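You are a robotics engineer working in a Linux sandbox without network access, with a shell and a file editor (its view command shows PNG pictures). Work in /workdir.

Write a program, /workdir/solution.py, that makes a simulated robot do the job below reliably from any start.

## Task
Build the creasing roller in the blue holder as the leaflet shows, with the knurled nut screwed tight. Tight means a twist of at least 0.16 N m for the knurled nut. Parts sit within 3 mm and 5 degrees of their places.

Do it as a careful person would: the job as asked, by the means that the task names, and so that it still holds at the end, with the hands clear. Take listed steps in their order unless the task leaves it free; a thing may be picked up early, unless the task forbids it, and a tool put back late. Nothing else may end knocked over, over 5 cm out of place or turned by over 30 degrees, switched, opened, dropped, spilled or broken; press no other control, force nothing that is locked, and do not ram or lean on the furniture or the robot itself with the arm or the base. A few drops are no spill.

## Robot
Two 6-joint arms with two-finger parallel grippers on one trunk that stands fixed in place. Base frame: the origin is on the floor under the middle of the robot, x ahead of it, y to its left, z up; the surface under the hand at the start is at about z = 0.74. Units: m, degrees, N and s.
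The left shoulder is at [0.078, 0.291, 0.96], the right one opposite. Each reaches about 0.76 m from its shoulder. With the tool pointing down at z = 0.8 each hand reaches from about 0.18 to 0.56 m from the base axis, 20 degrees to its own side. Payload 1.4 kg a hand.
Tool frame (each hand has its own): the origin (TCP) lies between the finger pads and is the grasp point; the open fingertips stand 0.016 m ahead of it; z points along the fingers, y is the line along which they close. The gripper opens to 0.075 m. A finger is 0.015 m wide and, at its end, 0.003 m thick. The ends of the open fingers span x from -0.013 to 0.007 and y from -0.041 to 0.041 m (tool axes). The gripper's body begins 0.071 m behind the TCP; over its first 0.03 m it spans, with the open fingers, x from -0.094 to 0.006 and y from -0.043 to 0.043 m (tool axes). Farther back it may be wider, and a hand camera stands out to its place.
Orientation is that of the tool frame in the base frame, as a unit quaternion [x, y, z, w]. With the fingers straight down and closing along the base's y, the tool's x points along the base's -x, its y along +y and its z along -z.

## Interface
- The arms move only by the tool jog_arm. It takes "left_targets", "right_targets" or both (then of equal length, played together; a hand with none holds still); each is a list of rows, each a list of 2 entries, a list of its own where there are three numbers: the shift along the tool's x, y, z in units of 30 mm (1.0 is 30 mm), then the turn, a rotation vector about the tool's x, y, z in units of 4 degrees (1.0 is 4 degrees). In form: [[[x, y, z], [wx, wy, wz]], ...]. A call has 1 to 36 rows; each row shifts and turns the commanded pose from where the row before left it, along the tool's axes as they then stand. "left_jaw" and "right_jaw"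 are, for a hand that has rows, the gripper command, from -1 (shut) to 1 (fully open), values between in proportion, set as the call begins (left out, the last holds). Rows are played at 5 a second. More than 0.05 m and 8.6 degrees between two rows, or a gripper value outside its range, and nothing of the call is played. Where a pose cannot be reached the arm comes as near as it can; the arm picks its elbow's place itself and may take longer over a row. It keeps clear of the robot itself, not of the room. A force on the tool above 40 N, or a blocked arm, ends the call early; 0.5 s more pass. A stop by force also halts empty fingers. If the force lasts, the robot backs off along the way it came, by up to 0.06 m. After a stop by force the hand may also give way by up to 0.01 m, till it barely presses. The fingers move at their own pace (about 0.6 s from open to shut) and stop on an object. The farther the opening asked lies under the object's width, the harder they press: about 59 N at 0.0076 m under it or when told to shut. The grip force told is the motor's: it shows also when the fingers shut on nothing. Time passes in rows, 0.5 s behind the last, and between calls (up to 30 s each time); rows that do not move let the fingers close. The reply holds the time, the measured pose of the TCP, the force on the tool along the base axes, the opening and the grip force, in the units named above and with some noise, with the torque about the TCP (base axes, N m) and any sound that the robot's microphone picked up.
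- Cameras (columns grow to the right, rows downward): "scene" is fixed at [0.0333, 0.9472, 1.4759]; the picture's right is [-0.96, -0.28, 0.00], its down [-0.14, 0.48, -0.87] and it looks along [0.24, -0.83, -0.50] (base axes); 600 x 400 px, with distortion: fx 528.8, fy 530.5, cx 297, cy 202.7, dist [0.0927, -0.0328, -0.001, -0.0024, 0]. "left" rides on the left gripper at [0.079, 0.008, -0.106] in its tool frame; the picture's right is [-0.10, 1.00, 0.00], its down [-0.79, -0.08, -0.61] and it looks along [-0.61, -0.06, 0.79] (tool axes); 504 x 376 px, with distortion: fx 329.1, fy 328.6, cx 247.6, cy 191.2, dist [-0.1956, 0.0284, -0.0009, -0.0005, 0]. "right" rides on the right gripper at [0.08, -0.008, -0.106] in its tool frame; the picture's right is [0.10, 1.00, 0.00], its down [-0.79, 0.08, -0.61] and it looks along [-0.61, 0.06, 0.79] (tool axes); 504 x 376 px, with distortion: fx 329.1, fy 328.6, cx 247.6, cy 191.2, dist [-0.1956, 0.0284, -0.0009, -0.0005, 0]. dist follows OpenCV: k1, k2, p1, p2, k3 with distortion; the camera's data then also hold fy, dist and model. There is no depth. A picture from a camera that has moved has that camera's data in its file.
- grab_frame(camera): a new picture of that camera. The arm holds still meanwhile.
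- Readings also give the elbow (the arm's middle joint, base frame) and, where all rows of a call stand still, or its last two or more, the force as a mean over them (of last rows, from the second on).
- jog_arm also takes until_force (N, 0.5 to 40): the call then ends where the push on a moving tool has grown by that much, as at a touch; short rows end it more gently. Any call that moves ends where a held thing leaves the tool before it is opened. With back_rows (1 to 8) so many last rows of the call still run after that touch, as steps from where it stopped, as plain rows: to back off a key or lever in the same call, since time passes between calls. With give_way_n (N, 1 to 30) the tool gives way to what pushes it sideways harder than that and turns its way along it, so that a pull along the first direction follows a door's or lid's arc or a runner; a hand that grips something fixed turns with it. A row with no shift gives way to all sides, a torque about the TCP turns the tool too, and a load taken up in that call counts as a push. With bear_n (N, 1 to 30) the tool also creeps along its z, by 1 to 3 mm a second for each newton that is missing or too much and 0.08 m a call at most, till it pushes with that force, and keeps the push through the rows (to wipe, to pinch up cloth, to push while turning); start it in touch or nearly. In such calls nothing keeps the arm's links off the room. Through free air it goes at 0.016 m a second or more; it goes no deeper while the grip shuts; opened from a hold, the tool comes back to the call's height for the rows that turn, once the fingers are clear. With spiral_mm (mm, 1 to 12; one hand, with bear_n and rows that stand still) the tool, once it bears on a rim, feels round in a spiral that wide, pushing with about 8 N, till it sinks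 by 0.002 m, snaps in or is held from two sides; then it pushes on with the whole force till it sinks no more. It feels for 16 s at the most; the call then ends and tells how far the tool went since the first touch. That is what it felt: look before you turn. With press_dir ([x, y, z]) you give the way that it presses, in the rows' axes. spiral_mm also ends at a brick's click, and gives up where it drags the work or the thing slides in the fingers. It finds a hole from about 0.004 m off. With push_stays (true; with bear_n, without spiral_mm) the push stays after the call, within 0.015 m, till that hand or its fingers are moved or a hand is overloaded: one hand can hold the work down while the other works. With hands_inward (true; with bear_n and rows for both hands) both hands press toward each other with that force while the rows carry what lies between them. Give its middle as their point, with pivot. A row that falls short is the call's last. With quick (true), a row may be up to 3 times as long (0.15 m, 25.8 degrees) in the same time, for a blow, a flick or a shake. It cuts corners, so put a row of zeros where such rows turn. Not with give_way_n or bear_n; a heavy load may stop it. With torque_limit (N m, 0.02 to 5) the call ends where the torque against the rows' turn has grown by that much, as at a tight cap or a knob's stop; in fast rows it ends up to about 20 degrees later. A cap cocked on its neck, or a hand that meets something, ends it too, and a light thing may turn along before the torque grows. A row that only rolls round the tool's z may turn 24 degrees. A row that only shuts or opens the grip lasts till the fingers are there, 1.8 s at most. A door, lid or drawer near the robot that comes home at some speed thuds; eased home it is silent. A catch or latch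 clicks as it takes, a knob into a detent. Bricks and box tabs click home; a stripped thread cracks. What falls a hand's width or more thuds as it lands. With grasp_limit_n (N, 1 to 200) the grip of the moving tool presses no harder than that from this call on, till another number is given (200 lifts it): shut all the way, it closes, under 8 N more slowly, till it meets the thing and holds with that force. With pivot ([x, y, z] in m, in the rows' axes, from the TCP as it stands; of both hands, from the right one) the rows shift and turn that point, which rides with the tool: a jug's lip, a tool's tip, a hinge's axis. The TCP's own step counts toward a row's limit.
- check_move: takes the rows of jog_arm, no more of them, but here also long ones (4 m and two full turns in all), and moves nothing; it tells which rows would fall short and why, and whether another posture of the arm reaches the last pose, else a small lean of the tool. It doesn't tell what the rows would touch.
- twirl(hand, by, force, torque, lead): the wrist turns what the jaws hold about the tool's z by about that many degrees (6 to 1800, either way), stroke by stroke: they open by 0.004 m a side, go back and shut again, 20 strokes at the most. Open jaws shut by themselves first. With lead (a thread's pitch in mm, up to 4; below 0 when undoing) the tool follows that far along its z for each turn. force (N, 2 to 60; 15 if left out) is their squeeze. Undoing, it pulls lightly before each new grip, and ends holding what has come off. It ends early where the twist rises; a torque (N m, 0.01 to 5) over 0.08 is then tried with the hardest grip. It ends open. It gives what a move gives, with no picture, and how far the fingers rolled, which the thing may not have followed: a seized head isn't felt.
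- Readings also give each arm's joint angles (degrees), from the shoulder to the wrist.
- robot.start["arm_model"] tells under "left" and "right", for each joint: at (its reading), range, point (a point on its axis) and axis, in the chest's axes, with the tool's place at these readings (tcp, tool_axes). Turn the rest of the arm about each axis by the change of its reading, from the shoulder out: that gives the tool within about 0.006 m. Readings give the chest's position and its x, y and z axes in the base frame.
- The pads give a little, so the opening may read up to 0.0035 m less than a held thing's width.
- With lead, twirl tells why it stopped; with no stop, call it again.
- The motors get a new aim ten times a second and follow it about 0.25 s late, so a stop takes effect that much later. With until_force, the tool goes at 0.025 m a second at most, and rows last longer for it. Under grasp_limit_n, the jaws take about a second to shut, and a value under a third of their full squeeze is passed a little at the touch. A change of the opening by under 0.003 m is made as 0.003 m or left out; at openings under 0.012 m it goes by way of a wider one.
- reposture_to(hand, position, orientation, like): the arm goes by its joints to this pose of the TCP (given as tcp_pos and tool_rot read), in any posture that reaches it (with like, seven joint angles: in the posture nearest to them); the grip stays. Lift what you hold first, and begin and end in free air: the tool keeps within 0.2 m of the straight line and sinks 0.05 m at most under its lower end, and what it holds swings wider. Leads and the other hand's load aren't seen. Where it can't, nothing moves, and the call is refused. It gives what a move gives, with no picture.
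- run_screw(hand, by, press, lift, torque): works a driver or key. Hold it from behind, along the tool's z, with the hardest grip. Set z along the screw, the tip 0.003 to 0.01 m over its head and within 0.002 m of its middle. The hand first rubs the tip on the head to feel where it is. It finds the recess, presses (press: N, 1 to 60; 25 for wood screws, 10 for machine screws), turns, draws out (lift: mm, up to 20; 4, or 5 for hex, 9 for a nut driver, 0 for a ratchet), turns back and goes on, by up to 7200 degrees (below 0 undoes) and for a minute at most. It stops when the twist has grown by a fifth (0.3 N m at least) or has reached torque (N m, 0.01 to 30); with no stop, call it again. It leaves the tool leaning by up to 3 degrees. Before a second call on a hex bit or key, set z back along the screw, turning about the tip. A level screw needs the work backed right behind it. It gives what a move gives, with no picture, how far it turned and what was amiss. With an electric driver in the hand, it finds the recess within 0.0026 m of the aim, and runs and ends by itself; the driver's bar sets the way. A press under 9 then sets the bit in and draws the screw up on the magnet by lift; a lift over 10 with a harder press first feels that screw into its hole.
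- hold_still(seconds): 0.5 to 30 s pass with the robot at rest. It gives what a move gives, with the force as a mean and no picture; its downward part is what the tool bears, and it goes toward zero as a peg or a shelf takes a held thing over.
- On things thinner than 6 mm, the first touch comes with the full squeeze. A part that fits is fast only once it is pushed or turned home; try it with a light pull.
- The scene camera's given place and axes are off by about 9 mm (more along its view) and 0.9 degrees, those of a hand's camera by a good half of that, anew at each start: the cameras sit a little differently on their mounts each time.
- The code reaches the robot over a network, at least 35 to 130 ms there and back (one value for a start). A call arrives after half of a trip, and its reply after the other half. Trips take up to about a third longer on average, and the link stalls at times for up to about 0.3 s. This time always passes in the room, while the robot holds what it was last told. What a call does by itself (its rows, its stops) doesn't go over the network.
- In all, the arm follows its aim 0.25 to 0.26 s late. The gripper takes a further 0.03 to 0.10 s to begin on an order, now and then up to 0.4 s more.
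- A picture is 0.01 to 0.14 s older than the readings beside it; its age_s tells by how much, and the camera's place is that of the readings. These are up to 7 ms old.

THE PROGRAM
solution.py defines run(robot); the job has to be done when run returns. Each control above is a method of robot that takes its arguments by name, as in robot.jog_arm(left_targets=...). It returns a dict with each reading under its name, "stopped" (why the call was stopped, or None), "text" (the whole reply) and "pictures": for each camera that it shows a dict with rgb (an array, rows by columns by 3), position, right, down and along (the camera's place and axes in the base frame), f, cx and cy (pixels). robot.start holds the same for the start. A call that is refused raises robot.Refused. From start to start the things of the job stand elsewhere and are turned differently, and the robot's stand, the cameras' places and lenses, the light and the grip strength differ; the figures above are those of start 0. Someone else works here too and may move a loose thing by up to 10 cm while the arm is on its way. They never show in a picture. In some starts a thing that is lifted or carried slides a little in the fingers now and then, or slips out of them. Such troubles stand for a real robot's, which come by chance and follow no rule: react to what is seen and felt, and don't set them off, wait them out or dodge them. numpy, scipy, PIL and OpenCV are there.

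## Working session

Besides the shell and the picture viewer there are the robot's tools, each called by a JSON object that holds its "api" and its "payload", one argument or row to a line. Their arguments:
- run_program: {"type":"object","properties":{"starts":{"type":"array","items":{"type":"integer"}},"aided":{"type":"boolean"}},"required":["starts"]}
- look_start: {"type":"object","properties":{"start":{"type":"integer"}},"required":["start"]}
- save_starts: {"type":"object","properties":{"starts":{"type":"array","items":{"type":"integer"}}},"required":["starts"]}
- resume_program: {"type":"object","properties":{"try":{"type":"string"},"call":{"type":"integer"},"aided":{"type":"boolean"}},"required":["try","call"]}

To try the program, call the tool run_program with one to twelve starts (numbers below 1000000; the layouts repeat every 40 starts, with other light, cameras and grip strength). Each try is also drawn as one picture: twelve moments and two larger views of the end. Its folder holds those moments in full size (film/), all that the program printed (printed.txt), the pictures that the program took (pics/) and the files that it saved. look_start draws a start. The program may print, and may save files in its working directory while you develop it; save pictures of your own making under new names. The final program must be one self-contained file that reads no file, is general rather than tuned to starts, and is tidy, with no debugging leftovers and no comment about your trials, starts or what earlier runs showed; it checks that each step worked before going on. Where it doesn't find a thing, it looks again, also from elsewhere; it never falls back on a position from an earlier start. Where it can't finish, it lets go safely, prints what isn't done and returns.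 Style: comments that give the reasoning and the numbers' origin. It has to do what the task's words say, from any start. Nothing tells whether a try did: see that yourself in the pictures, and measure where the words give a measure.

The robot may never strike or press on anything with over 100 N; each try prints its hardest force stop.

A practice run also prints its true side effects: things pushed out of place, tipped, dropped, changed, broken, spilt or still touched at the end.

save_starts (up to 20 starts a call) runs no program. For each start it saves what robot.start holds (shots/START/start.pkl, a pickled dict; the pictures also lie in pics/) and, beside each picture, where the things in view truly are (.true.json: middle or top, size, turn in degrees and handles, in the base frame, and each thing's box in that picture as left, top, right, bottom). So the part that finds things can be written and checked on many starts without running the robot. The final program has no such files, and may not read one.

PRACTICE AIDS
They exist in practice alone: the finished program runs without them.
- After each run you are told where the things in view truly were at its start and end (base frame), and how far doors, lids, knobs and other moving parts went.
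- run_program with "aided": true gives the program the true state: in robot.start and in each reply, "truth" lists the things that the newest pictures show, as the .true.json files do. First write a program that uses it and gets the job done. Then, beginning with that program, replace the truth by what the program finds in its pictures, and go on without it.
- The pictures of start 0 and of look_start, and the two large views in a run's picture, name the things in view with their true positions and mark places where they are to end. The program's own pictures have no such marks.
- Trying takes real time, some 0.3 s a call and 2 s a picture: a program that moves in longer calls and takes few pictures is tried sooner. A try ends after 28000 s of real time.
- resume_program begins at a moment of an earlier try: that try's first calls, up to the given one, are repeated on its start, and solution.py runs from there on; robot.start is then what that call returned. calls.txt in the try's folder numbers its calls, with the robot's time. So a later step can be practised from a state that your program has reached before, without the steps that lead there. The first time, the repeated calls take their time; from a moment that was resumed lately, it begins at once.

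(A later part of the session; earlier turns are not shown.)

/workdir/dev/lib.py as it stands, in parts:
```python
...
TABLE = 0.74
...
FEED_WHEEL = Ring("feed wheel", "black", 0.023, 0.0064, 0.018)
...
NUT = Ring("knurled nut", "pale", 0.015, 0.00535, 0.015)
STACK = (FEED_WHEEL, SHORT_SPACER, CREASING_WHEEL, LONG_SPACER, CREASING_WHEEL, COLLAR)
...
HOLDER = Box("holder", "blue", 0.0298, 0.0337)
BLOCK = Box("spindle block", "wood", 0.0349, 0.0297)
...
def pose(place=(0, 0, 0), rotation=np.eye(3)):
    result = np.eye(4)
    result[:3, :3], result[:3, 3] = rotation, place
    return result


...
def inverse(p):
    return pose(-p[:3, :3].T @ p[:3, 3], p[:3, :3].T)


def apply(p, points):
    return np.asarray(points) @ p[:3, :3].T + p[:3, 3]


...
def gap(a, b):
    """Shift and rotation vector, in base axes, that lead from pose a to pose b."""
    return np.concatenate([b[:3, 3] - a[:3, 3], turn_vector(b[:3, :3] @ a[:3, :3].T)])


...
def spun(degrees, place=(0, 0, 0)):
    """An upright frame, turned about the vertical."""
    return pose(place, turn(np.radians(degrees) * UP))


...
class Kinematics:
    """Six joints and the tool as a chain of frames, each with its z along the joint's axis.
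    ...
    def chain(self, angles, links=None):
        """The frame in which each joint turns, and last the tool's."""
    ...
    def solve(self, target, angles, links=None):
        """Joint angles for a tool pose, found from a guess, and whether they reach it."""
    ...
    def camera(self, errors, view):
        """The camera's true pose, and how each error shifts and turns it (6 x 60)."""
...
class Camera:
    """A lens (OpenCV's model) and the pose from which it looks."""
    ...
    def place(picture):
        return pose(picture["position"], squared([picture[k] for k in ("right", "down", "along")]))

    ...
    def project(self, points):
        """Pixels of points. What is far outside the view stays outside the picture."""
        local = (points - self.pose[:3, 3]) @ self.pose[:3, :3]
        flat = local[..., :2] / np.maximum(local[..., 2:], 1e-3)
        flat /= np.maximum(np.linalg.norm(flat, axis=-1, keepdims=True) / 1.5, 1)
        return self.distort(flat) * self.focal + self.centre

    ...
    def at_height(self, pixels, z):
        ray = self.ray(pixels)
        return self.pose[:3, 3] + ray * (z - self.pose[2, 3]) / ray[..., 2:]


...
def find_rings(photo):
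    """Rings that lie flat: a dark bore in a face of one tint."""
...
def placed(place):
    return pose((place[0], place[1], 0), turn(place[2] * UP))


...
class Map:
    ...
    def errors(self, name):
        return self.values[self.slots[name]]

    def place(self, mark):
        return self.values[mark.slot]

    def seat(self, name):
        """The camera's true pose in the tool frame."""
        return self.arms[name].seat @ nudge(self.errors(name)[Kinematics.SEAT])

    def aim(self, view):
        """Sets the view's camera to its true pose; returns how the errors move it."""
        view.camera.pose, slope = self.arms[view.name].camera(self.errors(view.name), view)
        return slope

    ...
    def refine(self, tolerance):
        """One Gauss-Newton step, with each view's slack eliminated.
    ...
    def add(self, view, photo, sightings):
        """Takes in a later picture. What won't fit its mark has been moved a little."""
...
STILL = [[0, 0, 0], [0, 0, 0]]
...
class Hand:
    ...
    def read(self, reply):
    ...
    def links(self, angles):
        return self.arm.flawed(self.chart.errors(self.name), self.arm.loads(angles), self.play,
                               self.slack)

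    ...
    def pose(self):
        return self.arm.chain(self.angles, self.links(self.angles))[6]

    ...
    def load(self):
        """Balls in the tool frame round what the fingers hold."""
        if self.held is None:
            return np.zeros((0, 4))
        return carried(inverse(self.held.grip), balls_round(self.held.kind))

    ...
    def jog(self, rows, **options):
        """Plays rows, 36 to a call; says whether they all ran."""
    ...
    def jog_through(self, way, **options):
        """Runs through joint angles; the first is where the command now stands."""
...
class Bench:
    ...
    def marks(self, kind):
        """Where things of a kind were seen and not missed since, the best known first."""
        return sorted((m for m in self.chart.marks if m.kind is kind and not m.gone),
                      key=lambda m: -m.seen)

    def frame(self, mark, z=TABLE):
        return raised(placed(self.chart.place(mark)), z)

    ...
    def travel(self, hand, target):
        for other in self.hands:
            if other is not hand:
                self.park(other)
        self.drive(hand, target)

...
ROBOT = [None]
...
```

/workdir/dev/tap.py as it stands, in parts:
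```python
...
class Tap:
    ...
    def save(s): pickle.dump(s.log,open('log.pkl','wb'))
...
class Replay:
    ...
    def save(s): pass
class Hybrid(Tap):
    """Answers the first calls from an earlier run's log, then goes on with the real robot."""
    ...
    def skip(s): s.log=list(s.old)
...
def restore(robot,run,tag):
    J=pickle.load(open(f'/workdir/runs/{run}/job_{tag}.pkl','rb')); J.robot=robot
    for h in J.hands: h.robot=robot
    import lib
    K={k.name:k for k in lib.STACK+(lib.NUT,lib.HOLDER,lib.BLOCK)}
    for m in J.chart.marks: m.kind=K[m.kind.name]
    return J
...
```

View /workdir/v/a.png

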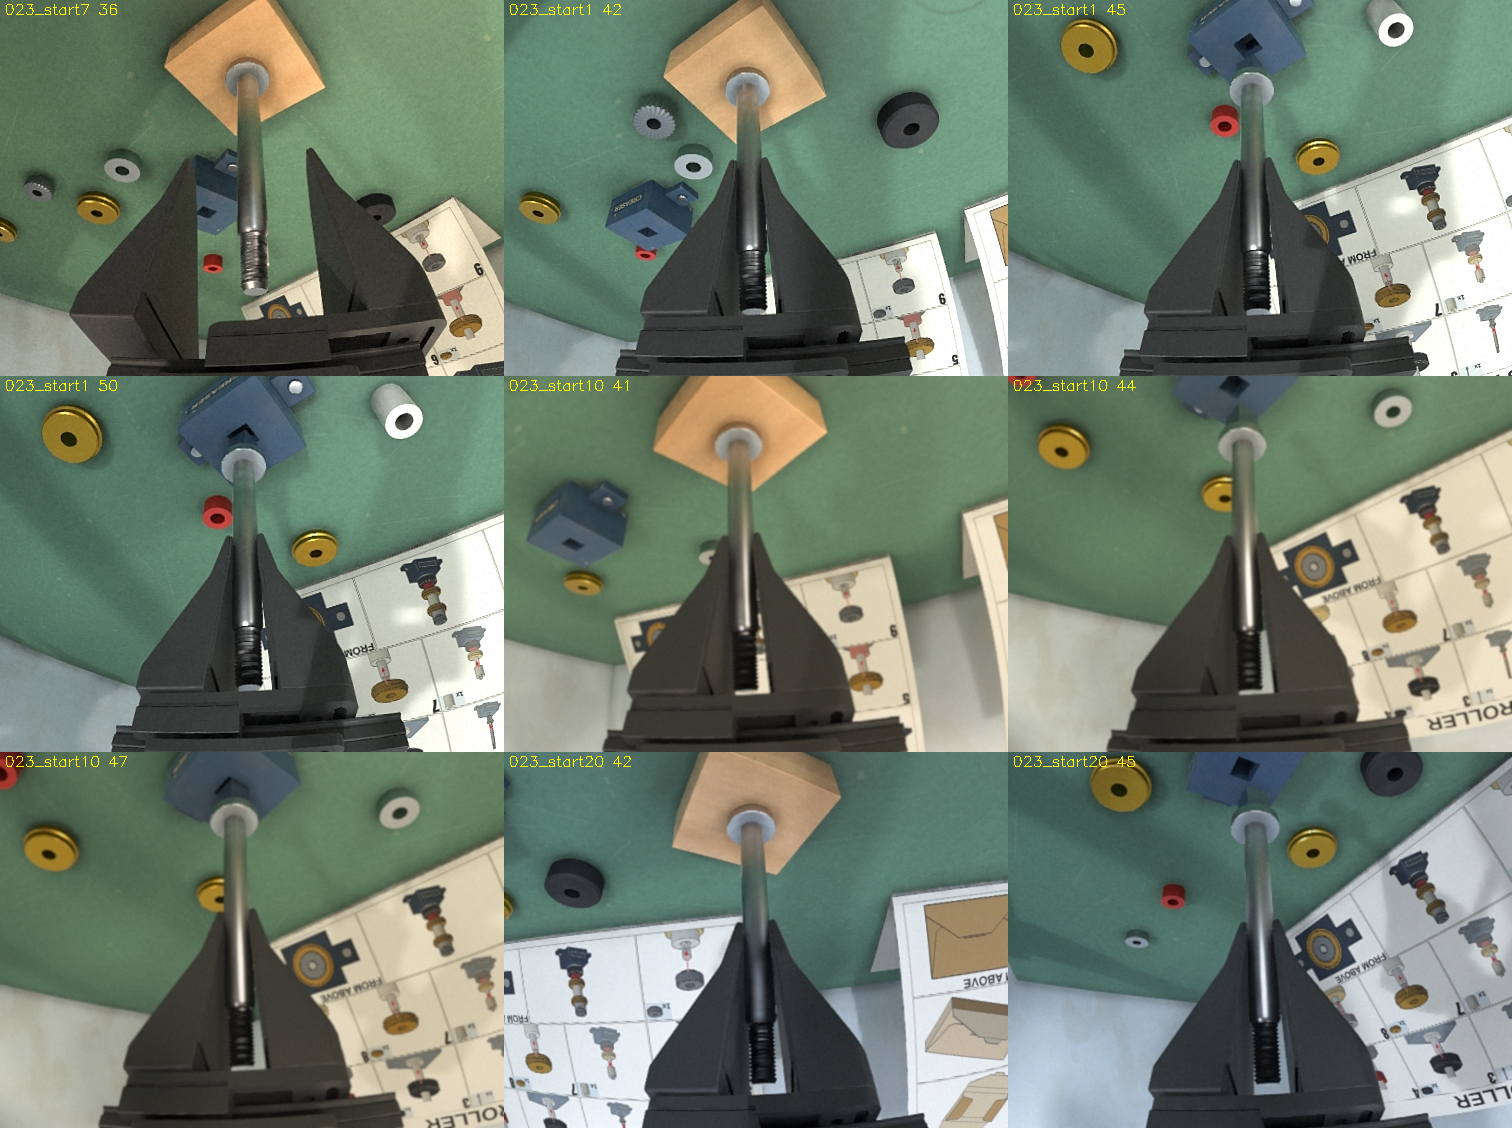

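```bash
cd /tmp; cat > /workdir/dev/t_steady.py <<'E'
import sys; sys.path.insert(0,'/workdir/dev')
from lib import *
import pickle
np.set_printoptions(precision=2,suppress=True,linewidth=170)
for run in sys.argv[1:]:
    L=pickle.load(open(f'/workdir/runs/{run}/log.pkl','rb'))
    A={n:Kinematics(L[0][2],n) for n in ('left','right')}
    last={}; out=[]
    for i,(n,k,r) in enumerate(L):
        if n=='grab_frame':
            c=k['camera']; 
            if i<3: print(r.keys(), r['text'][:300])
            tool=Camera.place(r['pictures'][c])@inverse(A[c].seat)
            d=(tool[:3,3]-last[c+'_tcp_pos'])*1e3
            out.append((i,c[0],round(np.linalg.norm(d),2),last[c+'_joint angles'][3]))
        else: last=r
    print(run,' '.join('%d%s:%.1f(%d)'%o for o in out))
E
python3 /workdir/dev/t_steady.py 023_start20 023_start1
```

```text
023_start20 3l:0.2(101) 5l:0.4(69) 7l:0.8(74) 9l:0.6(91) 11l:0.4(93) 13l:0.3(70) 15l:0.3(81) 18r:0.3(102) 20r:0.4(69) 22r:0.7(73) 24r:0.8(92) 26r:1.5(93) 28r:0.4(71) 30r:0.4(81) 34l:0.5(84) 36l:0.3(67) 42l:0.5(68) 45l:0.7(33) 48l:0.6(41) 63l:0.9(69) 67r:1.0(36) 70r:0.9(39) 73r:1.4(47) 75r:0.7(52) 84r:0.6(54) 88r:0.9(80) 93r:0.6(84) 117r:0.5(109) 119r:0.8(111) 121r:1.0(103) 123r:0.3(100) 126r:0.3(74) 130l:0.5(66) 134r:0.8(77) 138l:0.8(71) 142r:0.8(95) 146l:0.6(89) 150r:0.5(104) 154l:0.6(99) 158r:0.7(96) 162l:0.5(91) 166r:0.5(85) 170l:0.6(79) 174r:0.6(70) 178l:0.4(66) 181l:0.5(99) 184l:0.6(66) 187l:0.4(70) 190l:0.6(96) 193l:0.6(88) 197r:0.4(105) 200r:0.4(72) 203r:0.6(77) 206r:0.6(89) 209r:0.2(99) 212r:0.7(96)
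023_start1 3l:0.1(102) 5l:0.3(68) 7l:0.4(74) 9l:0.6(91) 11l:0.2(94) 13l:0.2(71) 15l:0.3(82) 18r:0.2(102) 20r:0.2(67) 22r:0.8(75) 24r:1.0(91) 26r:0.4(93) 28r:1.0(71) 30r:0.8(79) 34l:0.2(118) 36l:0.1(108) 42l:0.1(108) 45l:0.3(20) 50l:0.3(38) 65l:0.1(68) 68l:0.1(94) 70l:0.5(96) 75l:0.1(97) 79l:0.2(32) 84l:0.2(42) 101l:0.5(79) 105r:0.7(65) 107r:1.0(67) 114r:0.7(68) 118r:0.6(48) 126r:0.6(55) 150r:0.6(85) 153r:0.7(37) 155r:0.7(39) 172r:0.7(135) 176l:0.3(55) 178l:0.4(58) 182l:0.3(59) 186l:0.3(29) 191l:0.6(42) 202l:0.1(43) 207l:0.2(41) 230l:0.4(79) 232l:0.3(92) 234l:0.2(82) 236l:0.4(81) 240r:0.8(108) 242r:0.5(111) 248r:0.7(112) 252r:0.6(24) 257r:0.4(37) 277r:0.5(75) 281l:0.3(76) 283l:0.2(77) 289l:0.1(79) 293l:0.2(49) 299l:0.4(55) 321l:0.2(84) 325r:1.2(69) 329l:0.7(73) 332l:0.2(74) 336r:0.8(74) 339r:0.8(91) 343l:0.7(92) 346l:0.3(102) 350r:0.3(101) 354l:0.5(95) 358r:0.4(94) 361r:1.0(81) 365l:0.4(82) 368l:0.1(70) 372r:0.4(68) 376l:0.6(103) 379l:0.3(69) 382l:0.5(76) 385l:0.3(98) 388l:0.3(92) 391l:0.4(58) 395r:0.1(103) 398r:0.1(67) 401r:0.5(73) 404r:0.8(84) 407r:0.8(96) 410r:0.8(92)
```

```bash
cd /workdir; cat runs/024_start20/printed.txt | cut -c1-220 | head -30; echo; cat runs/025_start20/printed.txt | cut -c1-220 | head -50; python3 - <<'E'
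import pickle,numpy as np
L=pickle.load(open('/workdir/runs/023_start20/log.pkl','rb'))
for i in range(64,84):
    n,k,r=L[i]
    if n=='jog_arm' and 'right_targets' in k: print(i,len(k['right_targets']),r['clock'],r['right_tcp_pos'],r['right_joint angles'],r['right_wrist_force'],r['right_ft_torque'],r['stopped'])
    else: print(i,n)
E
```

```text
clock: 129.2
left_tcp_pos: [0.2538, 0.3797, 0.9966]
left_tool_rot: [-0.03, 0.999, -0.007, -0.013]
left_wrist_force: [0.4, 1.0, 0.5]
left_mean force: [0.83, 0.17, -0.14]
left_ft_torque: [0.0, 0.0, 0.0]
left_opening: 0.05
left_gripper_force: 0.1
left_joint angles: [-19.4, -3.0, 0.0, 104.0, 80.6, 89.6, -16.0]
left_elbow: [0.0658, 0.3018, 1.2241]
right_tcp_pos: [0.5892, -0.0072, 0.8179]
right_tool_rot: [-0.365, 0.892, 0.08, 0.256]
right_wrist_force: [-5.3, -2.9, -0.8]
right_mean force: [-6.12, -2.95, -0.69]
right_ft_torque: [0.02, -0.03, -0.02]
right_opening: 0.0659
right_gripper_force: 0.0
right_joint angles: [28.4, 69.1, 0.0, 36.4, 43.9, 84.2, -14.5]
right_elbow: [0.2937, -0.1727, 1.0538]
right joints allow a turn about the tool's z of: [130.0, -100.0]
chest position: [-0.0001, -0.0, 0.9601]
chest axes: [[1.0, 0.0, 0.0], [0.0, 1.0, 0.0], [0.0, 0.0, 1.0]]
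clock: 132.1
left_tcp_pos: [0.2535, 0.3798, 0.9968]
left_tool_rot: [-0.03, 0.999, -0.007, -0.013]
left_wrist_force: [0.8, -0.4, 1.3]
left_mean force: [0.68, -0.26, 0.25]
left_ft_torque: [-0.02, 0.01, -0.02]
left_opening: 0.05
left_gripper_force: 0.1

clear 0.026130895172658288 0.5250000000000004
0 129.2 [ 28.45  69.03  36.41  43.89  84.26 -14.47] [-5.3, -2.9, -0.8] [-12.52  27.41] [([0.487, -0.05, 0.828], 0, -180.0)]
wait 130.6 [ 28.45  68.99  36.04  43.83  84.24 -14.48] [-3.8, -1.5, -0.4] [-8.69 14.9 ] [([0.487, -0.05, 0.828], 0, -180.0)]
wait 131.9 [ 28.45  68.95  36.11  43.77  84.24 -14.48] [-5.0, -2.5, -0.6] [-8.79 14.7 ] [([0.487, -0.05, 0.828], 0, -180.0)]
wait 133.3 [ 28.45  69.    36.    43.82  84.24 -14.47] [-5.2, -2.4, -0.7] [-8.31 14.88] [([0.487, -0.05, 0.828], 0, -180.0)]
wait 134.7 [ 28.44  69.01  35.94  43.84  84.23 -14.48] [-4.8, -1.9, -0.4] [-8.63 15.14] [([0.487, -0.05, 0.828], 0, -180.0)]
wait 136.1 [ 28.45  69.    35.96  43.82  84.24 -14.47] [-4.4, -2.3, 0.0] [-8.13 14.9 ] [([0.487, -0.05, 0.828], 0, -180.0)]
wait 137.5 [ 28.45  69.02  35.9   43.84  84.23 -14.48] [-3.7, -3.0, -0.3] [-7.74 15.26] [([0.487, -0.05, 0.828], 0, -180.0)]
[0.   0.   0.03] 139.6 [ 28.46  69.48  33.99  49.5   84.19 -14.35] [7.3, 3.8, 0.9] [] [([0.487, -0.05, 0.828], 0, -180.0)]
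wait 141.0 [ 28.45  70.73  32.58  50.59  84.16 -14.33] [7.2, 3.1, -0.4] [-9.82 21.68] [([0.487, -0.05, 0.828], 0, -180.0)]
wait 142.5 [ 28.46  70.67  32.68  50.55  84.16 -14.32] [6.6, 3.8, -0.5] [-9.57 21.6 ] [([0.487, -0.05, 0.828], 0, -180.0)]
[-0.   -0.   -0.03] 144.2 [ 28.44  69.92  38.12  44.06  84.16 -14.34] [3.7, 1.9, 0.8] [-5.68  9.22] [([0.487, -0.05, 0.828], 0, -180.0)]
wait 145.6 [ 28.43  69.92  38.12  44.08  84.15 -14.34] [4.2, 2.5, 0.0] [-6.13  9.15] [([0.487, -0.05, 0.828], 0, -180.0)]
wait 147.1 [ 28.44  69.9   38.18  44.05  84.15 -14.34] [3.8, 1.3, 1.0] [-7.16 10.13] [([0.487, -0.05, 0.828], 0, -180.0)]
[-0.02 -0.02  0.  ] 148.8 [ 27.55  60.61  57.17  34.94  83.93 -15.07] [4.3, 2.5, -0.8] [ 11.93 -43.6 ] [([0.487, -0.05, 0.828], 0, -180.0)]
wait 150.2 [ 27.55  60.59  57.58  35.03  83.92 -15.06] [3.6, 3.1, -0.1] [-0.44 -0.05] [([0.487, -0.05, 0.828], 0, -180.0)]
wait 151.6 [ 27.55  60.57  57.62  35.01  83.92 -15.06] [4.8, 1.4, 0.0] [-0.5  -0.04] [([0.487, -0.05, 0.828], 0, -180.0)]
[ 0.02  0.02 -0.  ] 153.4 [ 28.3   68.87  38.47  43.64  84.05 -14.53] [-7.0, -4.3, -0.8] [] [([0.487, -0.05, 0.828], 0, -180.0)]
wait 154.8 [ 28.29  69.93  37.6   44.41  84.04 -14.55] [-5.2, -1.9, -0.1] [-6.05 10.73] [([0.487, -0.05, 0.828], 0, -180.0)]
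wait 156.2 [ 28.3   69.97  37.49  44.46  84.04 -14.55] [-4.6, -3.4, -0.7] [-6.03 10.73] [([0.487, -0.05, 0.828], 0, -180.0)]
64 1 118.7 [0.2709, -0.381, 1.0019] [-17.1, -7.6, 0.0, 106.0, 74.2, 90.6, -18.2] [-3.3, 0.1, -0.6] [-0.06, 0.01, -0.01] None
65 jog_arm
66 24 129.2 [0.5892, -0.0072, 0.8179] [28.4, 69.1, 0.0, 36.4, 43.9, 84.2, -14.5] [-5.3, -2.9, -0.8] [0.02, -0.03, -0.02] None
67 grab_frame
68 1 136.0 [0.591, -0.0062, 0.8212] [28.4, 69.1, 0.0, 35.8, 43.9, 84.2, -14.5] [-3.2, -2.4, -0.1] [0.02, -0.02, -0.01] None
69 6 137.9 [0.6109, 0.0088, 0.8212] [26.5, 69.0, 0.0, 39.1, 34.8, 72.5, -28.0] [0.1, 0.3, 0.3] [-0.01, -0.03, -0.01] None
70 grab_frame
71 1 140.6 [0.6109, 0.0088, 0.8212] [26.5, 69.0, 0.0, 39.1, 34.8, 72.5, -28.0] [0.1, 0.5, -0.6] [0.0, 0.02, -0.02] None
72 5 142.2 [0.6003, -0.0044, 0.8267] [27.7, 63.5, 0.0, 47.8, 32.0, 82.6, -14.3] [4.5, 1.1, -0.7] [0.02, -0.01, -0.02] None
73 grab_frame
74 6 144.5 [0.5947, -0.001, 0.8001] [28.3, 64.2, 0.0, 52.4, 26.8, 82.7, -14.3] [0.8, 0.6, 0.1] [0.03, 0.04, -0.03] None
75 grab_frame
76 5 146.7 [0.5923, -0.0003, 0.7918] [28.4, 64.5, 0.0, 53.8, 25.2, 82.8, -13.8] [-2.7, -2.0, 0.3] [0.04, 0.03, -0.02] None
77 5 148.3 [0.5941, 0.0007, 0.7863] [28.4, 65.5, 0.0, 53.2, 24.7, 82.8, -13.8] [-1.1, -0.6, 0.7] [0.0, 0.02, -0.02] None
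78 5 149.9 [0.5946, 0.0003, 0.7789] [28.1, 66.1, 0.0, 53.9, 23.3, 82.0, -13.8] [-0.5, 0.5, 0.1] [-0.01, 0.01, 0.02] None
79 3 151.1 [0.5956, -0.0032, 0.7752] [27.9, 66.5, 0.0, 53.7, 23.3, 82.2, -14.3] [0.2, 0.3, 0.6] [0.01, 0.0, -0.04] None
80 2 152.2 [0.5961, -0.0036, 0.7742] [27.9, 66.3, 0.0, 54.6, 22.3, 82.5, -14.0] [1.6, 1.4, 0.9] [0.03, 0.02, -0.01] None
81 2 153.2 [0.5958, -0.0036, 0.7743] [27.9, 66.2, 0.0, 54.7, 22.4, 82.4, -14.0] [-1.1, 0.2, 1.4] [0.04, -0.05, 0.02] None
82 2 154.2 [0.5963, -0.0052, 0.7769] [27.8, 66.4, 0.0, 53.4, 23.9, 82.6, -13.8] [-3.4, -0.9, 0.3] [0.03, -0.05, 0.01] None
83 1 155.9 [0.5956, -0.0058, 0.7743] [27.8, 66.4, 0.0, 54.0, 23.4, 82.9, -13.5] [-1.7, -0.4, -0.2] [0.03, -0.03, -0.05] None
```

```bash
cd /workdir; cat solution.py | head -40; cat > solution.py <<'E'
import sys; sys.path.insert(0,'/workdir/dev')
import lib; from lib import *
from tap import *
def run(robot):
    robot=Hybrid(robot,'023_start20',30); robot.skip(); lib.ROBOT[0]=robot
    try:
        J=restore(robot,'023_start20',0)
        h=J.hands[1]; m=J.marks(FEED_WHEEL)[0]; print(J.chart.place(m))
        def mis():
            h.jog([STILL]*5)
            photo,view=h.photo()
            out=[]
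            for s in find_rings(photo):
                for k in J.marks(s.kind)[:1]:
                    out.append((s.kind.name,(s.middle-photo.camera.project(J.frame(k,TABLE+s.kind.height)[:3,3])).round(1)))
            print(np.degrees(h.angles).round(1),h.reply['right_wrist_force'],h.reply['stopped'],out)
        def go(q):
            q=np.radians(q); n=int(np.degrees(abs(q-h.angles)).max()/3)+2
            h.jog_through(list(np.linspace(h.angles,q,n))); mis()
        q0=np.radians([27.55,60.57,57.62,35.01,83.92,-15.06])
        J.travel(h,h.arm.chain(q0,h.links(q0))[6]); mis()
        for q in ([28,64,50,38,84,-15],[28,66.5,44,41,84,-15],[28.4,69.9,38.1,44,84.2,-14.5],[28.4,69,36,43.8,84.2,-14.5],[28.4,70.7,32.6,50.6,84.2,-14.5],[28.4,72,28,52,84.2,-14.5],[28.4,69.9,38.1,44,84.2,-14.5]):
            go(q)
        robot.grab_frame(camera='scene')
    finally: robot.save()
E
```

```text
import sys; sys.path.insert(0,'/workdir/dev')
from lib import *
from tap import *
def run(robot):
    robot=Hybrid(robot,'023_start20',30); robot.skip()
    try:
        J=restore(robot,'023_start20','0'); out=[]
        for h in J.hands[::-1]:
            b=-h.side*58; sh=h.arm.shoulder
            def at(r): return spun(b+h.side*85,(sh[0]+r*np.cos(np.radians(b)),sh[1]+r*np.sin(np.radians(b)),0.94))@pose(rotation=leaning(0))
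            J.travel(h,at(0.36))
            rs=list(np.arange(0.36,0.46,0.005))
            rs=[r for r in rs if (lambda a:a[1] and a[0][2]>np.radians(24))(h.arm.solve(at(r),h.angles,h.links(h.angles)))]
            rs=rs[::-1][::1][:6]+rs[::-1][6::3]
            for r in rs[::-1]+rs[1:]:
                h.slide(at(r),0.002); h.read(robot.hold_still(seconds=1.0))
                ph,v=h.photo(); ss=J.search(ph)
                out.append((h.name,r,v,ss,h.reply[h.name+'_wrist_force']))
        pickle.dump(out,open('out.pkl','wb'))
    finally: robot.save()
```

{"api": "resume_program", "payload": {
  "try": "023_start20",
  "call": 30,
  "aided": true
}}

```text
start 20: the program ran to its end; ended at 83 s after 25 calls; force stops 1, the hardest at 40 N; side effects: none; picture: runs/027_start20/film.png
truly, at the start (base frame, m): steel spindle middle [0.554, 0.139, 0.824], turned -128.0 degrees; feed wheel middle [0.593, -0.013, 0.749], turned -32.0 degrees; short spacer middle [0.486, -0.24, 0.748], turned 53.0 degrees; creasing wheel middle [0.411, -0.111, 0.747], turned -89.0 degrees; long spacer middle [0.326, 0.117, 0.756], turned 139.0 degrees; creasing wheel middle [0.588, -0.117, 0.747], turned -144.0 degrees; steel collar middle [0.462, -0.358, 0.746], turned 175.0 degrees; knurled nut middle [0.453, 0.097, 0.747], turned 166.0 degrees; spindle block middle [0.554, 0.139, 0.755], turned -128.0 degrees; gusset envelope right flap middle [0.449, 0.331, 0.741], turned to -0.0 degrees (shut 90.0, open 0.0); gusset envelope right gusset middle [0.449, 0.36, 0.741], turned to -0.0 degrees (shut 90.0, open 0.0); gusset envelope bottom flap middle [0.333, 0.45, 0.741], turned to 0.0 degrees (shut 90.0, open 0.0); gusset envelope bottom gusset middle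 [0.381, 0.45, 0.741], turned to 0.0 degrees (shut 90.0, open 0.0); gusset envelope middle [0.449, 0.45, 0.741], turned -90.0 degrees; leaflet middle [0.763, -0.113, 0.873], turned -95.0 degrees
truly, at the end (base frame, m): steel spindle middle [0.554, 0.139, 0.824], turned -128.0 degrees; feed wheel middle [0.593, -0.013, 0.749], turned -32.0 degrees; creasing wheel middle [0.411, -0.111, 0.747], turned -89.0 degrees; long spacer middle [0.326, 0.117, 0.756], turned 139.0 degrees; creasing wheel middle [0.588, -0.117, 0.747], turned -144.0 degrees; knurled nut middle [0.453, 0.097, 0.747], turned 166.0 degrees; spindle block middle [0.554, 0.139, 0.755], turned -128.0 degrees; leaflet middle [0.763, -0.113, 0.873], turned -95.0 degrees; gusset envelope bottom flap middle [0.333, 0.45, 0.741], turned to 0.0 degrees (shut 90.0, open 0.0); gusset envelope bottom gusset middle [0.381, 0.45, 0.741], turned to 0.0 degrees (shut 90.0, open 0.0); gusset envelope right gusset middle [0.449, 0.36, 0.741], turned to -0.0 degrees (shut 90.0, open 0.0); gusset envelope right flap middle [0.449, 0.331, 0.741], turned to -0.0 degrees (shut 90.0, open 0.0); gusset envelope middle [0.449, 0.45, 0.741], turned -90.0 degrees; gusset envelope left gusset middle [0.449, 0.54, 0.741], turned to -0.0 degrees (shut 90.0, open 0.0); gusset envelope left flap middle [0.449, 0.569, 0.741], turned to -0.0 degrees (shut 90.0, open 0.0); gusset envelope top gusset middle [0.519, 0.45, 0.741], turned to 0.0 degrees (shut 90.0, open 0.0)
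truly, parts that move: gusset envelope right flap turns from 90 (shut) to 0 (open) degrees: -0 at the start, -0 to -0 on the way, -0 at the end; gusset envelope right gusset turns from 90 (shut) to 0 (open) degrees: -0 at the start, -0 to -0 on the way, -0 at the end; gusset envelope bottom flap turns from 90 (shut) to 0 (open) degrees: 0 at the start, 0 to 0 on the way, 0 at the end; gusset envelope bottom gusset turns from 90 (shut) to 0 (open) degrees: 0 at the start, 0 to 0 on the way, 0 at the end; gusset envelope left gusset turns from 90 (shut) to 0 (open) degrees: -0 at the start, -0 to -0 on the way, -0 at the end; gusset envelope left flap turns from 90 (shut) to 0 (open) degrees: -0 at the start, -0 to -0 on the way, -0 at the end; gusset envelope top gusset turns from 90 (shut) to 0 (open) degrees: 0 at the start, 0 to 0 on the way, 0 at the end
[ 0.58 -0.03  0.  ]
[ 27.5  60.6  57.2  35.7  84.  -14.5] [1.0, 0.1, 0.4] None [('creasing wheel', array([-377.6,  181.9])), ('feed wheel', array([ 0.2, -1. ]))]
[ 28.   63.7  50.6  37.4  84.4 -15. ] [0.6, 0.2, -0.1] None [('creasing wheel', array([-383.4,  137.5])), ('feed wheel', array([-0.1,  1.2]))]
[ 28.1  67.1  43.5  41.3  83.9 -15. ] [1.0, 0.7, 0.4] None [('creasing wheel', array([-384.9,  125.7])), ('feed wheel', array([-3.6,  4.8]))]
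[ 28.5  69.4  38.6  43.7  84.2 -14.9] [-1.7, -0.6, 0.2] None [('feed wheel', array([-4.7,  8.7]))]
[ 28.5  69.6  35.4  44.3  84.3 -14.6] [-5.1, -3.3, -0.3] None [('feed wheel', array([-8. , 15.4]))]
[ 28.4  70.3  33.2  50.3  84.1 -14.3] [-2.3, -1.3, 0.1] None [('creasing wheel', array([-350.1,  146.7])), ('feed wheel', array([-9. , 18.1]))]
[ 28.4  70.5  35.8  50.8  84.2 -14.4] [-30.1, -14.9, -3.9] None [('creasing wheel', array([-366.2,  198.9])), ('feed wheel', array([-8.7, 17.1]))]
[ 28.5  70.5  36.6  50.6  84.  -14.2] [4.1, 2.0, 0.0] None [('creasing wheel', array([-369.7,  199.2])), ('feed wheel', array([-6.1,  9.9]))]
```

```bash
cd /workdir; cat runs/027_start20/calls.txt | tail -14 | cut -c1-200; python3 - <<'E'
import pickle,numpy as np,cv2
L=pickle.load(open('/workdir/runs/027_start20/log.pkl','rb'))
for i in range(31,len(L)):
    n,k,r=L[i]
    if n=='jog_arm' and 'right_targets' in k: print(i,len(k['right_targets']),r['clock'],r['right_tcp_pos'],r['right_joint angles'],r['right_elbow'],r['right_wrist_force'],r['right_ft_torque'],r['stopped'],[l for l in r['text'].split('\n') if not l.startswith(('left','right','chest','clock','truth'))])
im=L[-1][2]['pictures']['scene']['rgb'][...,::-1]
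cv2.imwrite('/workdir/v/a.png',cv2.resize(im,None,fx=2,fy=2,interpolation=cv2.INTER_CUBIC))
E
ls runs/027_start20/film
```

```text
42 69.9 s grab_frame
43 71.4 s jog_arm
44 73.0 s jog_arm
45 73.2 s grab_frame
46 75.0 s jog_arm
47 76.6 s jog_arm
48 76.8 s grab_frame
49 78.4 s jog_arm
50 80.0 s jog_arm
51 80.1 s grab_frame
52 81.2 s jog_arm
53 82.8 s jog_arm
54 82.9 s grab_frame
55 83.2 s grab_frame
31 26 57.8 [0.5578, -0.0344, 0.7936] [27.5, 60.7, 0.0, 57.1, 35.7, 84.0, -14.6] [0.2821, -0.185, 1.0891] [-0.5, 0.2, 0.0] [0.0, 0.04, -0.02] None []
32 5 59.4 [0.5577, -0.0344, 0.7935] [27.5, 60.7, 0.0, 57.1, 35.7, 84.0, -14.6] [0.2821, -0.185, 1.0891] [1.0, 0.1, 0.4] [0.0, -0.01, -0.01] None []
34 5 61.4 [0.5708, -0.0225, 0.7983] [28.0, 63.7, 0.0, 50.6, 37.3, 84.4, -15.0] [0.2872, -0.179, 1.077] [0.9, -0.8, -0.4] [-0.04, -0.02, -0.01] None []
35 5 63.0 [0.5708, -0.0225, 0.7982] [28.0, 63.7, 0.0, 50.6, 37.3, 84.4, -15.0] [0.2872, -0.179, 1.077] [0.6, 0.2, -0.1] [-0.03, 0.01, 0.0] None []
37 5 65.0 [0.5772, -0.0175, 0.8007] [28.0, 67.0, 0.0, 43.6, 41.2, 83.8, -15.1] [0.2921, -0.176, 1.0631] [0.5, 0.3, -0.4] [-0.04, -0.02, -0.04] None []
38 5 66.6 [0.5772, -0.0175, 0.8005] [28.0, 67.1, 0.0, 43.6, 41.3, 83.8, -15.1] [0.2921, -0.176, 1.0631] [1.0, 0.7, 0.4] [-0.02, -0.02, 0.06] None []
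40 3 68.2 [0.5809, -0.0116, 0.8018] [28.4, 69.5, 0.0, 38.6, 43.7, 84.2, -15.0] [0.2951, -0.1731, 1.0529] [-4.5, -3.5, -1.1] [0.01, -0.03, 0.01] None []
41 5 69.8 [0.581, -0.0116, 0.8021] [28.4, 69.4, 0.0, 38.6, 43.7, 84.2, -15.0] [0.2951, -0.1731, 1.0529] [-1.7, -0.6, 0.2] [0.03, -0.04, 0.01] None []
43 3 71.4 [0.5899, -0.0069, 0.8173] [28.4, 69.6, 0.0, 35.4, 44.3, 84.2, -14.6] [0.2949, -0.1729, 1.0521] [-4.8, -3.1, -0.6] [0.0, -0.06, -0.01] None []
44 5 73.0 [0.5901, -0.0067, 0.8176] [28.4, 69.6, 0.0, 35.4, 44.3, 84.2, -14.6] [0.2949, -0.1729, 1.0521] [-5.1, -3.3, -0.3] [0.01, -0.04, -0.03] None []
46 5 75.0 [0.5747, -0.0144, 0.8155] [28.4, 70.3, 0.0, 33.2, 50.3, 84.1, -14.4] [0.296, -0.1719, 1.0489] [-1.5, -0.5, -0.3] [0.02, -0.02, -0.01] None []
47 5 76.6 [0.5748, -0.0144, 0.8155] [28.4, 70.3, 0.0, 33.2, 50.3, 84.1, -14.4] [0.296, -0.1719, 1.0489] [-2.3, -1.3, 0.1] [-0.04, 0.0, 0.02] None []
49 4 78.4 [0.563, -0.0214, 0.7982] [28.4, 70.6, 0.0, 35.8, 50.8, 84.2, -14.4] [0.297, -0.1722, 1.0481] [-30.0, -15.9, -3.6] [-0.03, -0.03, -0.01] None []
50 5 80.0 [0.5631, -0.0214, 0.7983] [28.4, 70.6, 0.0, 35.7, 50.8, 84.2, -14.4] [0.297, -0.1722, 1.0481] [-30.1, -14.9, -3.9] [0.05, -0.07, 0.01] None []
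52 5 81.2 [0.5603, -0.0216, 0.7902] [28.5, 71.5, 0.0, 35.6, 51.0, 84.0, -14.3] [0.298, -0.171, 1.0439] [6.6, 3.2, -0.3] [-0.03, 0.07, -0.04] stopped in row 2 (right hand): the force on the tool passed its limit at 40 N (the readings are from after the stop); the commanded pose is now the measured one ['stops so far: 1, the hardest at 40 N', 'stopped in row 2 (right hand): the force on the tool passed its limit at 40 N (the readings are from after the stop); the commanded pose is now the measured one']
53 5 82.8 [0.5605, -0.0212, 0.7944] [28.5, 70.6, 0.0, 36.5, 50.6, 84.0, -14.3] [0.296, -0.172, 1.0477] [4.1, 2.0, 0.0] [0.03, 0.02, -0.01] None ['stops so far: 1, the hardest at 40 N']
00_52s.png
01_58s.png
02_58s.png
03_63s.png
04_68s.png
05_68s.png
06_75s.png
07_75s.png
08_80s.png
09_83s.png
10_83s.png
11_83s.png
```

View /workdir/v/a.png

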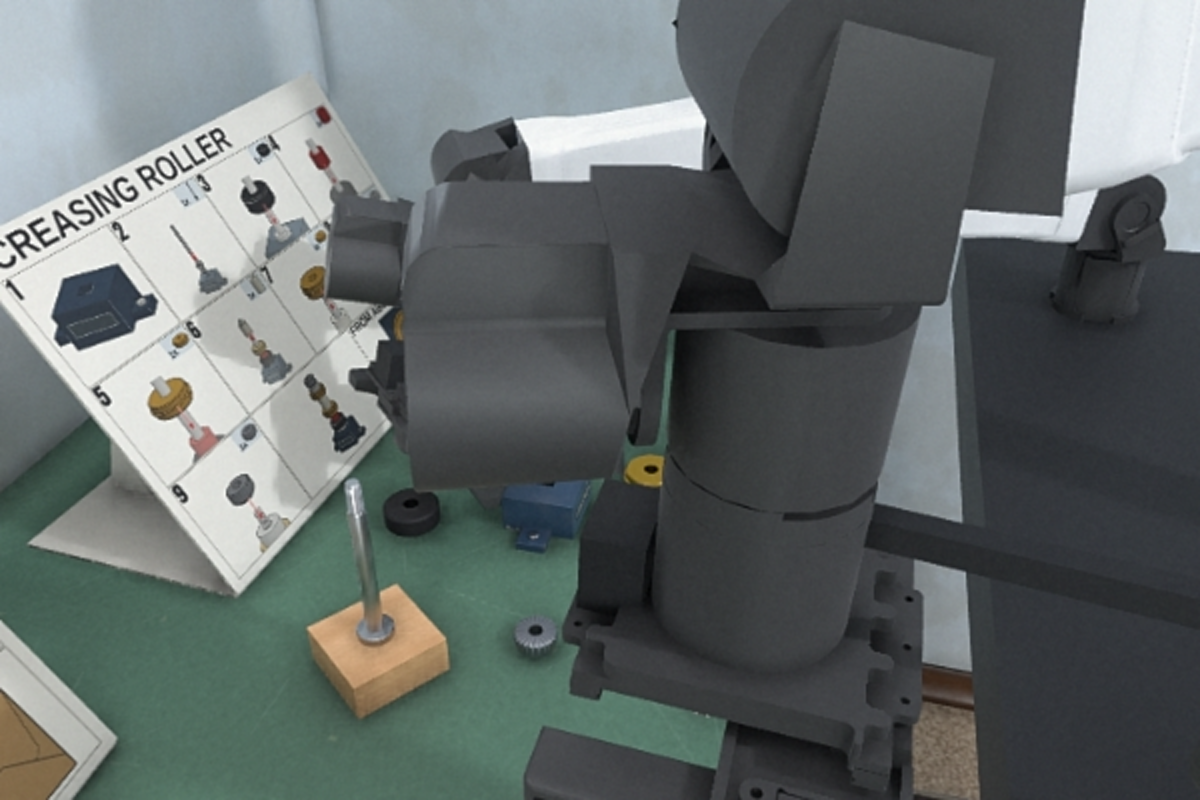

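```bash
cd /tmp; cat > /workdir/dev/t_true.py <<'E'
import sys; sys.path.insert(0,'/workdir/dev')
import lib; from lib import *
from tap import *
import copy
from scipy.optimize import least_squares
run=sys.argv[1]; tag=sys.argv[2]
r=Replay(run); J=restore(r,run,tag); C=J.chart
T={}
for n,k,x in r.all[:31]:
    for t in x.get('truth') or []: T.setdefault(t['name'],set()).add(tuple(t['centre'][:2]))
# pin marks to the truth
for m in C.marks:
    nm=m.kind.name
    c=[p for p in T.get(nm,[])]
    if not c or m.gone: continue
    p=min(c,key=lambda p:np.linalg.norm(p-C.place(m)[:2]))
    if np.linalg.norm(p-C.place(m)[:2])<0.03:
        i=m.slot.start; print(nm,(C.place(m)[:2]-p)*1e3); C.prior[i:i+2]=p; C.spread[i:i+2]=0.0004
for t in (3,3,1,1,0,0): C.refine(t)
for n in C.arms:
    e=C.errors(n); print(n); print(e[:42].reshape(7,6)*([1e3]*3+[57.3]*3)); print(e[42:48]*57.3,e[48:54]*57.3,e[54:]*([1e3]*3+[57.3]*3))
for v in C.views:
    if not v.sightings: continue
    A=C.arms[v.name]; C.aim(v); tool=v.camera.pose@inverse(C.seat(v.name)); rd=A.chain(v.angles)[6]
    q,ok=A.solve(tool,v.angles); g=gap(rd,tool)
    print(v.name[0],np.degrees(v.angles).round(0),'dq',np.degrees(q-v.angles).round(1),'dp',(g[:3]*1e3).round(1),'dr',np.degrees(g[3:]).round(1))
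E
python3 /workdir/dev/t_true.py 023_start20 0; python3 - <<'E'
import pickle,numpy as np
L=pickle.load(open('/workdir/runs/023_start1/log.pkl','rb'))
for i,(n,k,r) in enumerate(L):
    for s in ('left','right'):
        if n=='jog_arm' and s+'_targets' in k and r[s+'_joint angles'][3]<33: print(i,s,r[s+'_joint angles'],r[s+'_wrist_force'])
E
```

```text
spindle block [-10.06 -12.07]
long spacer [-10.66  -4.81]
steel collar [-25.42  -9.52]
knurled nut [-11.88  -9.01]
feed wheel [-14.46 -13.  ]
creasing wheel [-17.55  -7.74]
creasing wheel [-17.89 -13.  ]
short spacer [-21.75  -9.87]
left
[[ 0.63  4.09 -1.07  0.76 -0.46  0.05]
 [-0.16 -0.04  0.18 -0.06  0.01 -0.16]
 [-0.04 -0.09  0.18  0.02  0.03  0.02]
 [-0.3   0.07  0.18  0.01 -0.04 -1.4 ]
 [-0.18  0.05 -0.3   0.04 -0.05 -0.39]
 [ 0.21  0.22  0.27 -0.05  0.04 -1.62]
 [ 0.14  0.53 -0.27 -0.03 -0.   -0.01]]
[ 0.    0.04  0.03  0.34  1.25 -0.  ] [-0.11 -0.02 -0.01 -0.01 -0.04 -0.  ] [-2.54 -6.39  0.68  0.11  0.01 -0.15]
right
[[ -4.42 -30.93  -4.38  -0.29  -0.74   0.55]
 [ -0.23   0.19   0.36  -0.13  -0.04  -0.08]
 [ -0.39   1.5    0.36   0.     0.04  -0.19]
 [ -0.05  -0.38   0.36  -0.02  -0.1    7.01]
 [  0.35  -0.57  -0.05   0.12  -0.13   0.09]
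 [ -0.52   0.12  -0.54   0.13  -0.02   0.43]
 [  0.62   0.03  -0.54  -0.14  -0.16   0.  ]]
[ 0.    0.08  0.04  0.54  1.09 -0.  ] [-0.13 -0.04 -0.01 -0.   -0.04 -0.02] [-0.97 -2.26  9.16 -0.57  0.3  -0.12]
l [ 27.   5. 102.  74.  90.  12.] dq [ 1.  -1.5  1.  -1.1  0.3 -0.8] dp [-1.4 -2.2  1.6] dr [-0.4 -1.6 -1.7]
l [18. 28. 69. 71. 90.  2.] dq [ 0.6 -1.8  1.9 -1.7  0.3 -1.2] dp [-1.4 -2.2  3.3] dr [ 0.1 -1.6 -1.8]
l [ 29.  25.  75.  73.  83. -45.] dq [ 0.6 -1.4  1.5 -1.6  0.6 -1. ] dp [ 0.5 -2.   2.4] dr [-0.2 -1.8 -1.5]
l [  2.  15.  92.  73. 100. -88.] dq [ 0.5 -1.8  1.3 -1.3 -0.1 -1.3] dp [ 0.9 -3.   4.4] dr [-0.1 -1.6 -1.7]
l [27. 12. 93. 74. 91. 72.] dq [ 0.7 -1.5  1.2 -1.3  0.4 -0.8] dp [-2.3 -1.8  2.1] dr [-0.3 -1.6 -1.5]
l [ 29.  32.  71.  72.  71. 105.] dq [ 0.6 -1.6  2.  -2.   0.7 -1. ] dp [-3.1 -1.6  2.1] dr [-0.3 -2.1 -1.4]
l [-5. 26. 81. 75. 70. 84.] dq [ 0.3 -2.1  1.9 -1.7  0.3 -1.4] dp [-3.  -1.2  4.1] dr [ 0.5 -2.4 -1.6]
r [ 26.   4. 102.  73.  90.  12.] dq [-2.9  5.  -5.1  6.8 -0.1 -3.2] dp [  2.1 -15.3   4.3] dr [-2.6  6.1  0.2]
r [18. 29. 69. 71. 90.  2.] dq [ -1.2   7.  -10.   10.2  -0.6  -1.6] dp [-2.4 -9.1 -2.7] dr [-1.7  7.   0.5]
r [ 29.  26.  73.  74.  83. -45.] dq [-2.3  6.2 -8.5  9.9 -0.3 -2.5] dp [  0.9 -17.6  -1.5] dr [-3.2  6.5  0.2]
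r [  2.  14.  92.  73. 100. -88.] dq [-0.5  7.  -8.2  8.4 -0.6 -1. ] dp [ 2.5 -1.  -3.3] dr [0.4 7.3 0.5]
r [27. 12. 93. 75. 90. 72.] dq [-2.4  5.3 -6.   7.5  0.2 -2.7] dp [  1.9 -15.1   0.4] dr [-3.   6.   0.3]
r [ 29.  31.  72.  71.  71. 105.] dq [-1.9  6.6 -9.8 11.2  0.3 -2.3] dp [  3.5 -15.3  -5.7] dr [-3.7  6.2  0.2]
r [-6. 26. 81. 76. 70. 84.] dq [  0.5   7.8 -10.6  10.2  -0.1   0. ] dp [ 3.4  2.9 -1.7] dr [0.8 7.4 0.5]
44 left [35.7, 65.0, 0.0, 20.9, 78.5, 93.0, 10.6] [-1.3, 0.7, -1.9]
46 left [35.6, 61.2, 0.0, 32.0, 71.4, 92.4, 10.6] [1.6, -1.6, -1.0]
77 left [30.8, 55.4, 0.0, 29.6, 73.3, 90.0, 1.7] [-2.1, 0.9, -0.3]
78 left [30.8, 55.0, 0.0, 32.0, 72.2, 89.4, 1.6] [-0.6, -0.2, 0.3]
184 left [30.6, 58.6, 0.0, 23.8, 76.8, 89.4, 1.6] [-0.7, 0.1, -1.8]
185 left [30.6, 56.4, 0.0, 29.8, 73.2, 89.3, 1.4] [-4.3, 0.6, -2.9]
187 left [35.5, 55.5, 0.0, 28.5, 73.8, 90.9, 5.7] [-0.3, 0.3, -1.3]
203 left [35.5, 55.8, 0.0, 30.1, 73.3, 91.2, 6.0] [-1.7, 1.7, -2.4]
250 right [40.3, 58.0, 0.0, 24.3, 77.4, 92.1, 3.2] [0.3, 0.0, -1.7]
251 right [40.2, 58.3, 0.0, 24.2, 77.3, 92.6, 3.2] [0.1, 0.0, -1.1]
253 right [35.3, 58.3, 0.0, 25.6, 76.2, 91.2, -1.2] [1.1, 0.2, -2.0]
254 right [35.5, 56.5, 0.0, 30.5, 73.2, 90.8, -1.8] [-0.4, -0.3, -1.5]
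```

```bash
cd /tmp; cat > /workdir/dev/mk_data.py <<'E'
import sys; sys.path.insert(0,'/workdir/dev')
import lib; from lib import *
from tap import *
LAY=pickle.load(open('/workdir/dev/layouts.pkl','rb'))
def pack(run,tag,more=None):
    r=Replay(run); J=restore(r,run,tag); C=J.chart
    K={k.name:k for k in STACK+(NUT,HOLDER,BLOCK)}
    grabs=[x for n,k,x in r.all if n=='grab_frame']
    items=[]
    for v,g in zip(C.views,grabs): items.append((v,[s for _,s in v.sightings],g))
    if more: items+=more(J)
    start=int(run.split('start')[1]); data=[]; known={}
    for v,ss,g in items:
        for t in g.get('truth') or []: known.setdefault(t['name'],[]).append(t)
        C.aim(v); obs=[]
        for s in ss:
            p=v.camera.at_height(s.middle,TABLE+s.kind.height)[:2]
            if s.kind.name=='holder': c=[(tuple(LAY[start%40]['holder']),0)]
            else: c=[(tuple(t['centre'][:2]),t['yaw']) for t in g.get('truth') or [] if t['name']==s.kind.name]
            if not c: continue
            b=min(c,key=lambda c:np.linalg.norm(p-c[0]))
            if np.linalg.norm(p-b[0])<0.04:
                pts=s.points
                if isinstance(s.kind,Box):
                    # turn the points so that the mark's yaw is near the true one modulo 90
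                    y0=np.radians((b[1]+45)%90-45)
                    best=min(range(4),key=lambda k:np.abs(v.camera.project(apply(placed((*p,y0)),apply(spun(90*k),pts)))-s.pixels).mean())
                    pts=apply(spun(90*best),pts)
                else: y0=0
                obs.append(((s.kind.name,b[0],round(y0,3)),pts,s.pixels,s.normals,s.sigma))
        if obs: data.append((v.name,v.angles,v.play,v.camera,obs))
    return dict(start=r.start,data=data,tips={n:[np.median(t,0) for t in C.tips[n]] for n in C.tips})
def more20(J):
    out=[]
    L=pickle.load(open('/workdir/runs/026_start20/log.pkl','rb')); gs=[x for n,k,x in L[31:] if n=='grab_frame']
    tr0=[t for n,k,x in L[:31] for t in x.get('truth') or []]
    for (n,r,v,ss,f),g in zip(pickle.load(open('/workdir/runs/026_start20/out.pkl','rb')),gs): out.append((v,ss,dict(truth=tr0)))
    R=Replay('027_start20'); J=restore(R,'023_start20',0); h=J.hands[1]
    for i,(n,k,x) in enumerate(R.all):
        if i<=30: continue
        if n=='jog_arm': h.read(x)
        elif k['camera']=='right':
            R.log=R.all[:i]; ph,v=h.photo(); out.append((v,find_rings(ph),dict(truth=tr0)))
    return out
D={'1':pack('023_start1',5),'10':pack('023_start10',4),'7':pack('023_start7',0),'20':pack('023_start20',1,more20)}
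for k,d in D.items(): print(k,len(d['data']),sum(len(v[4]) for v in d['data']))
pickle.dump(D,open('/workdir/dev/cal_data.pkl','wb'))
E
python3 /workdir/dev/mk_data.py
```

```text
1 48 174
10 46 139
7 12 53
20 70 321
```

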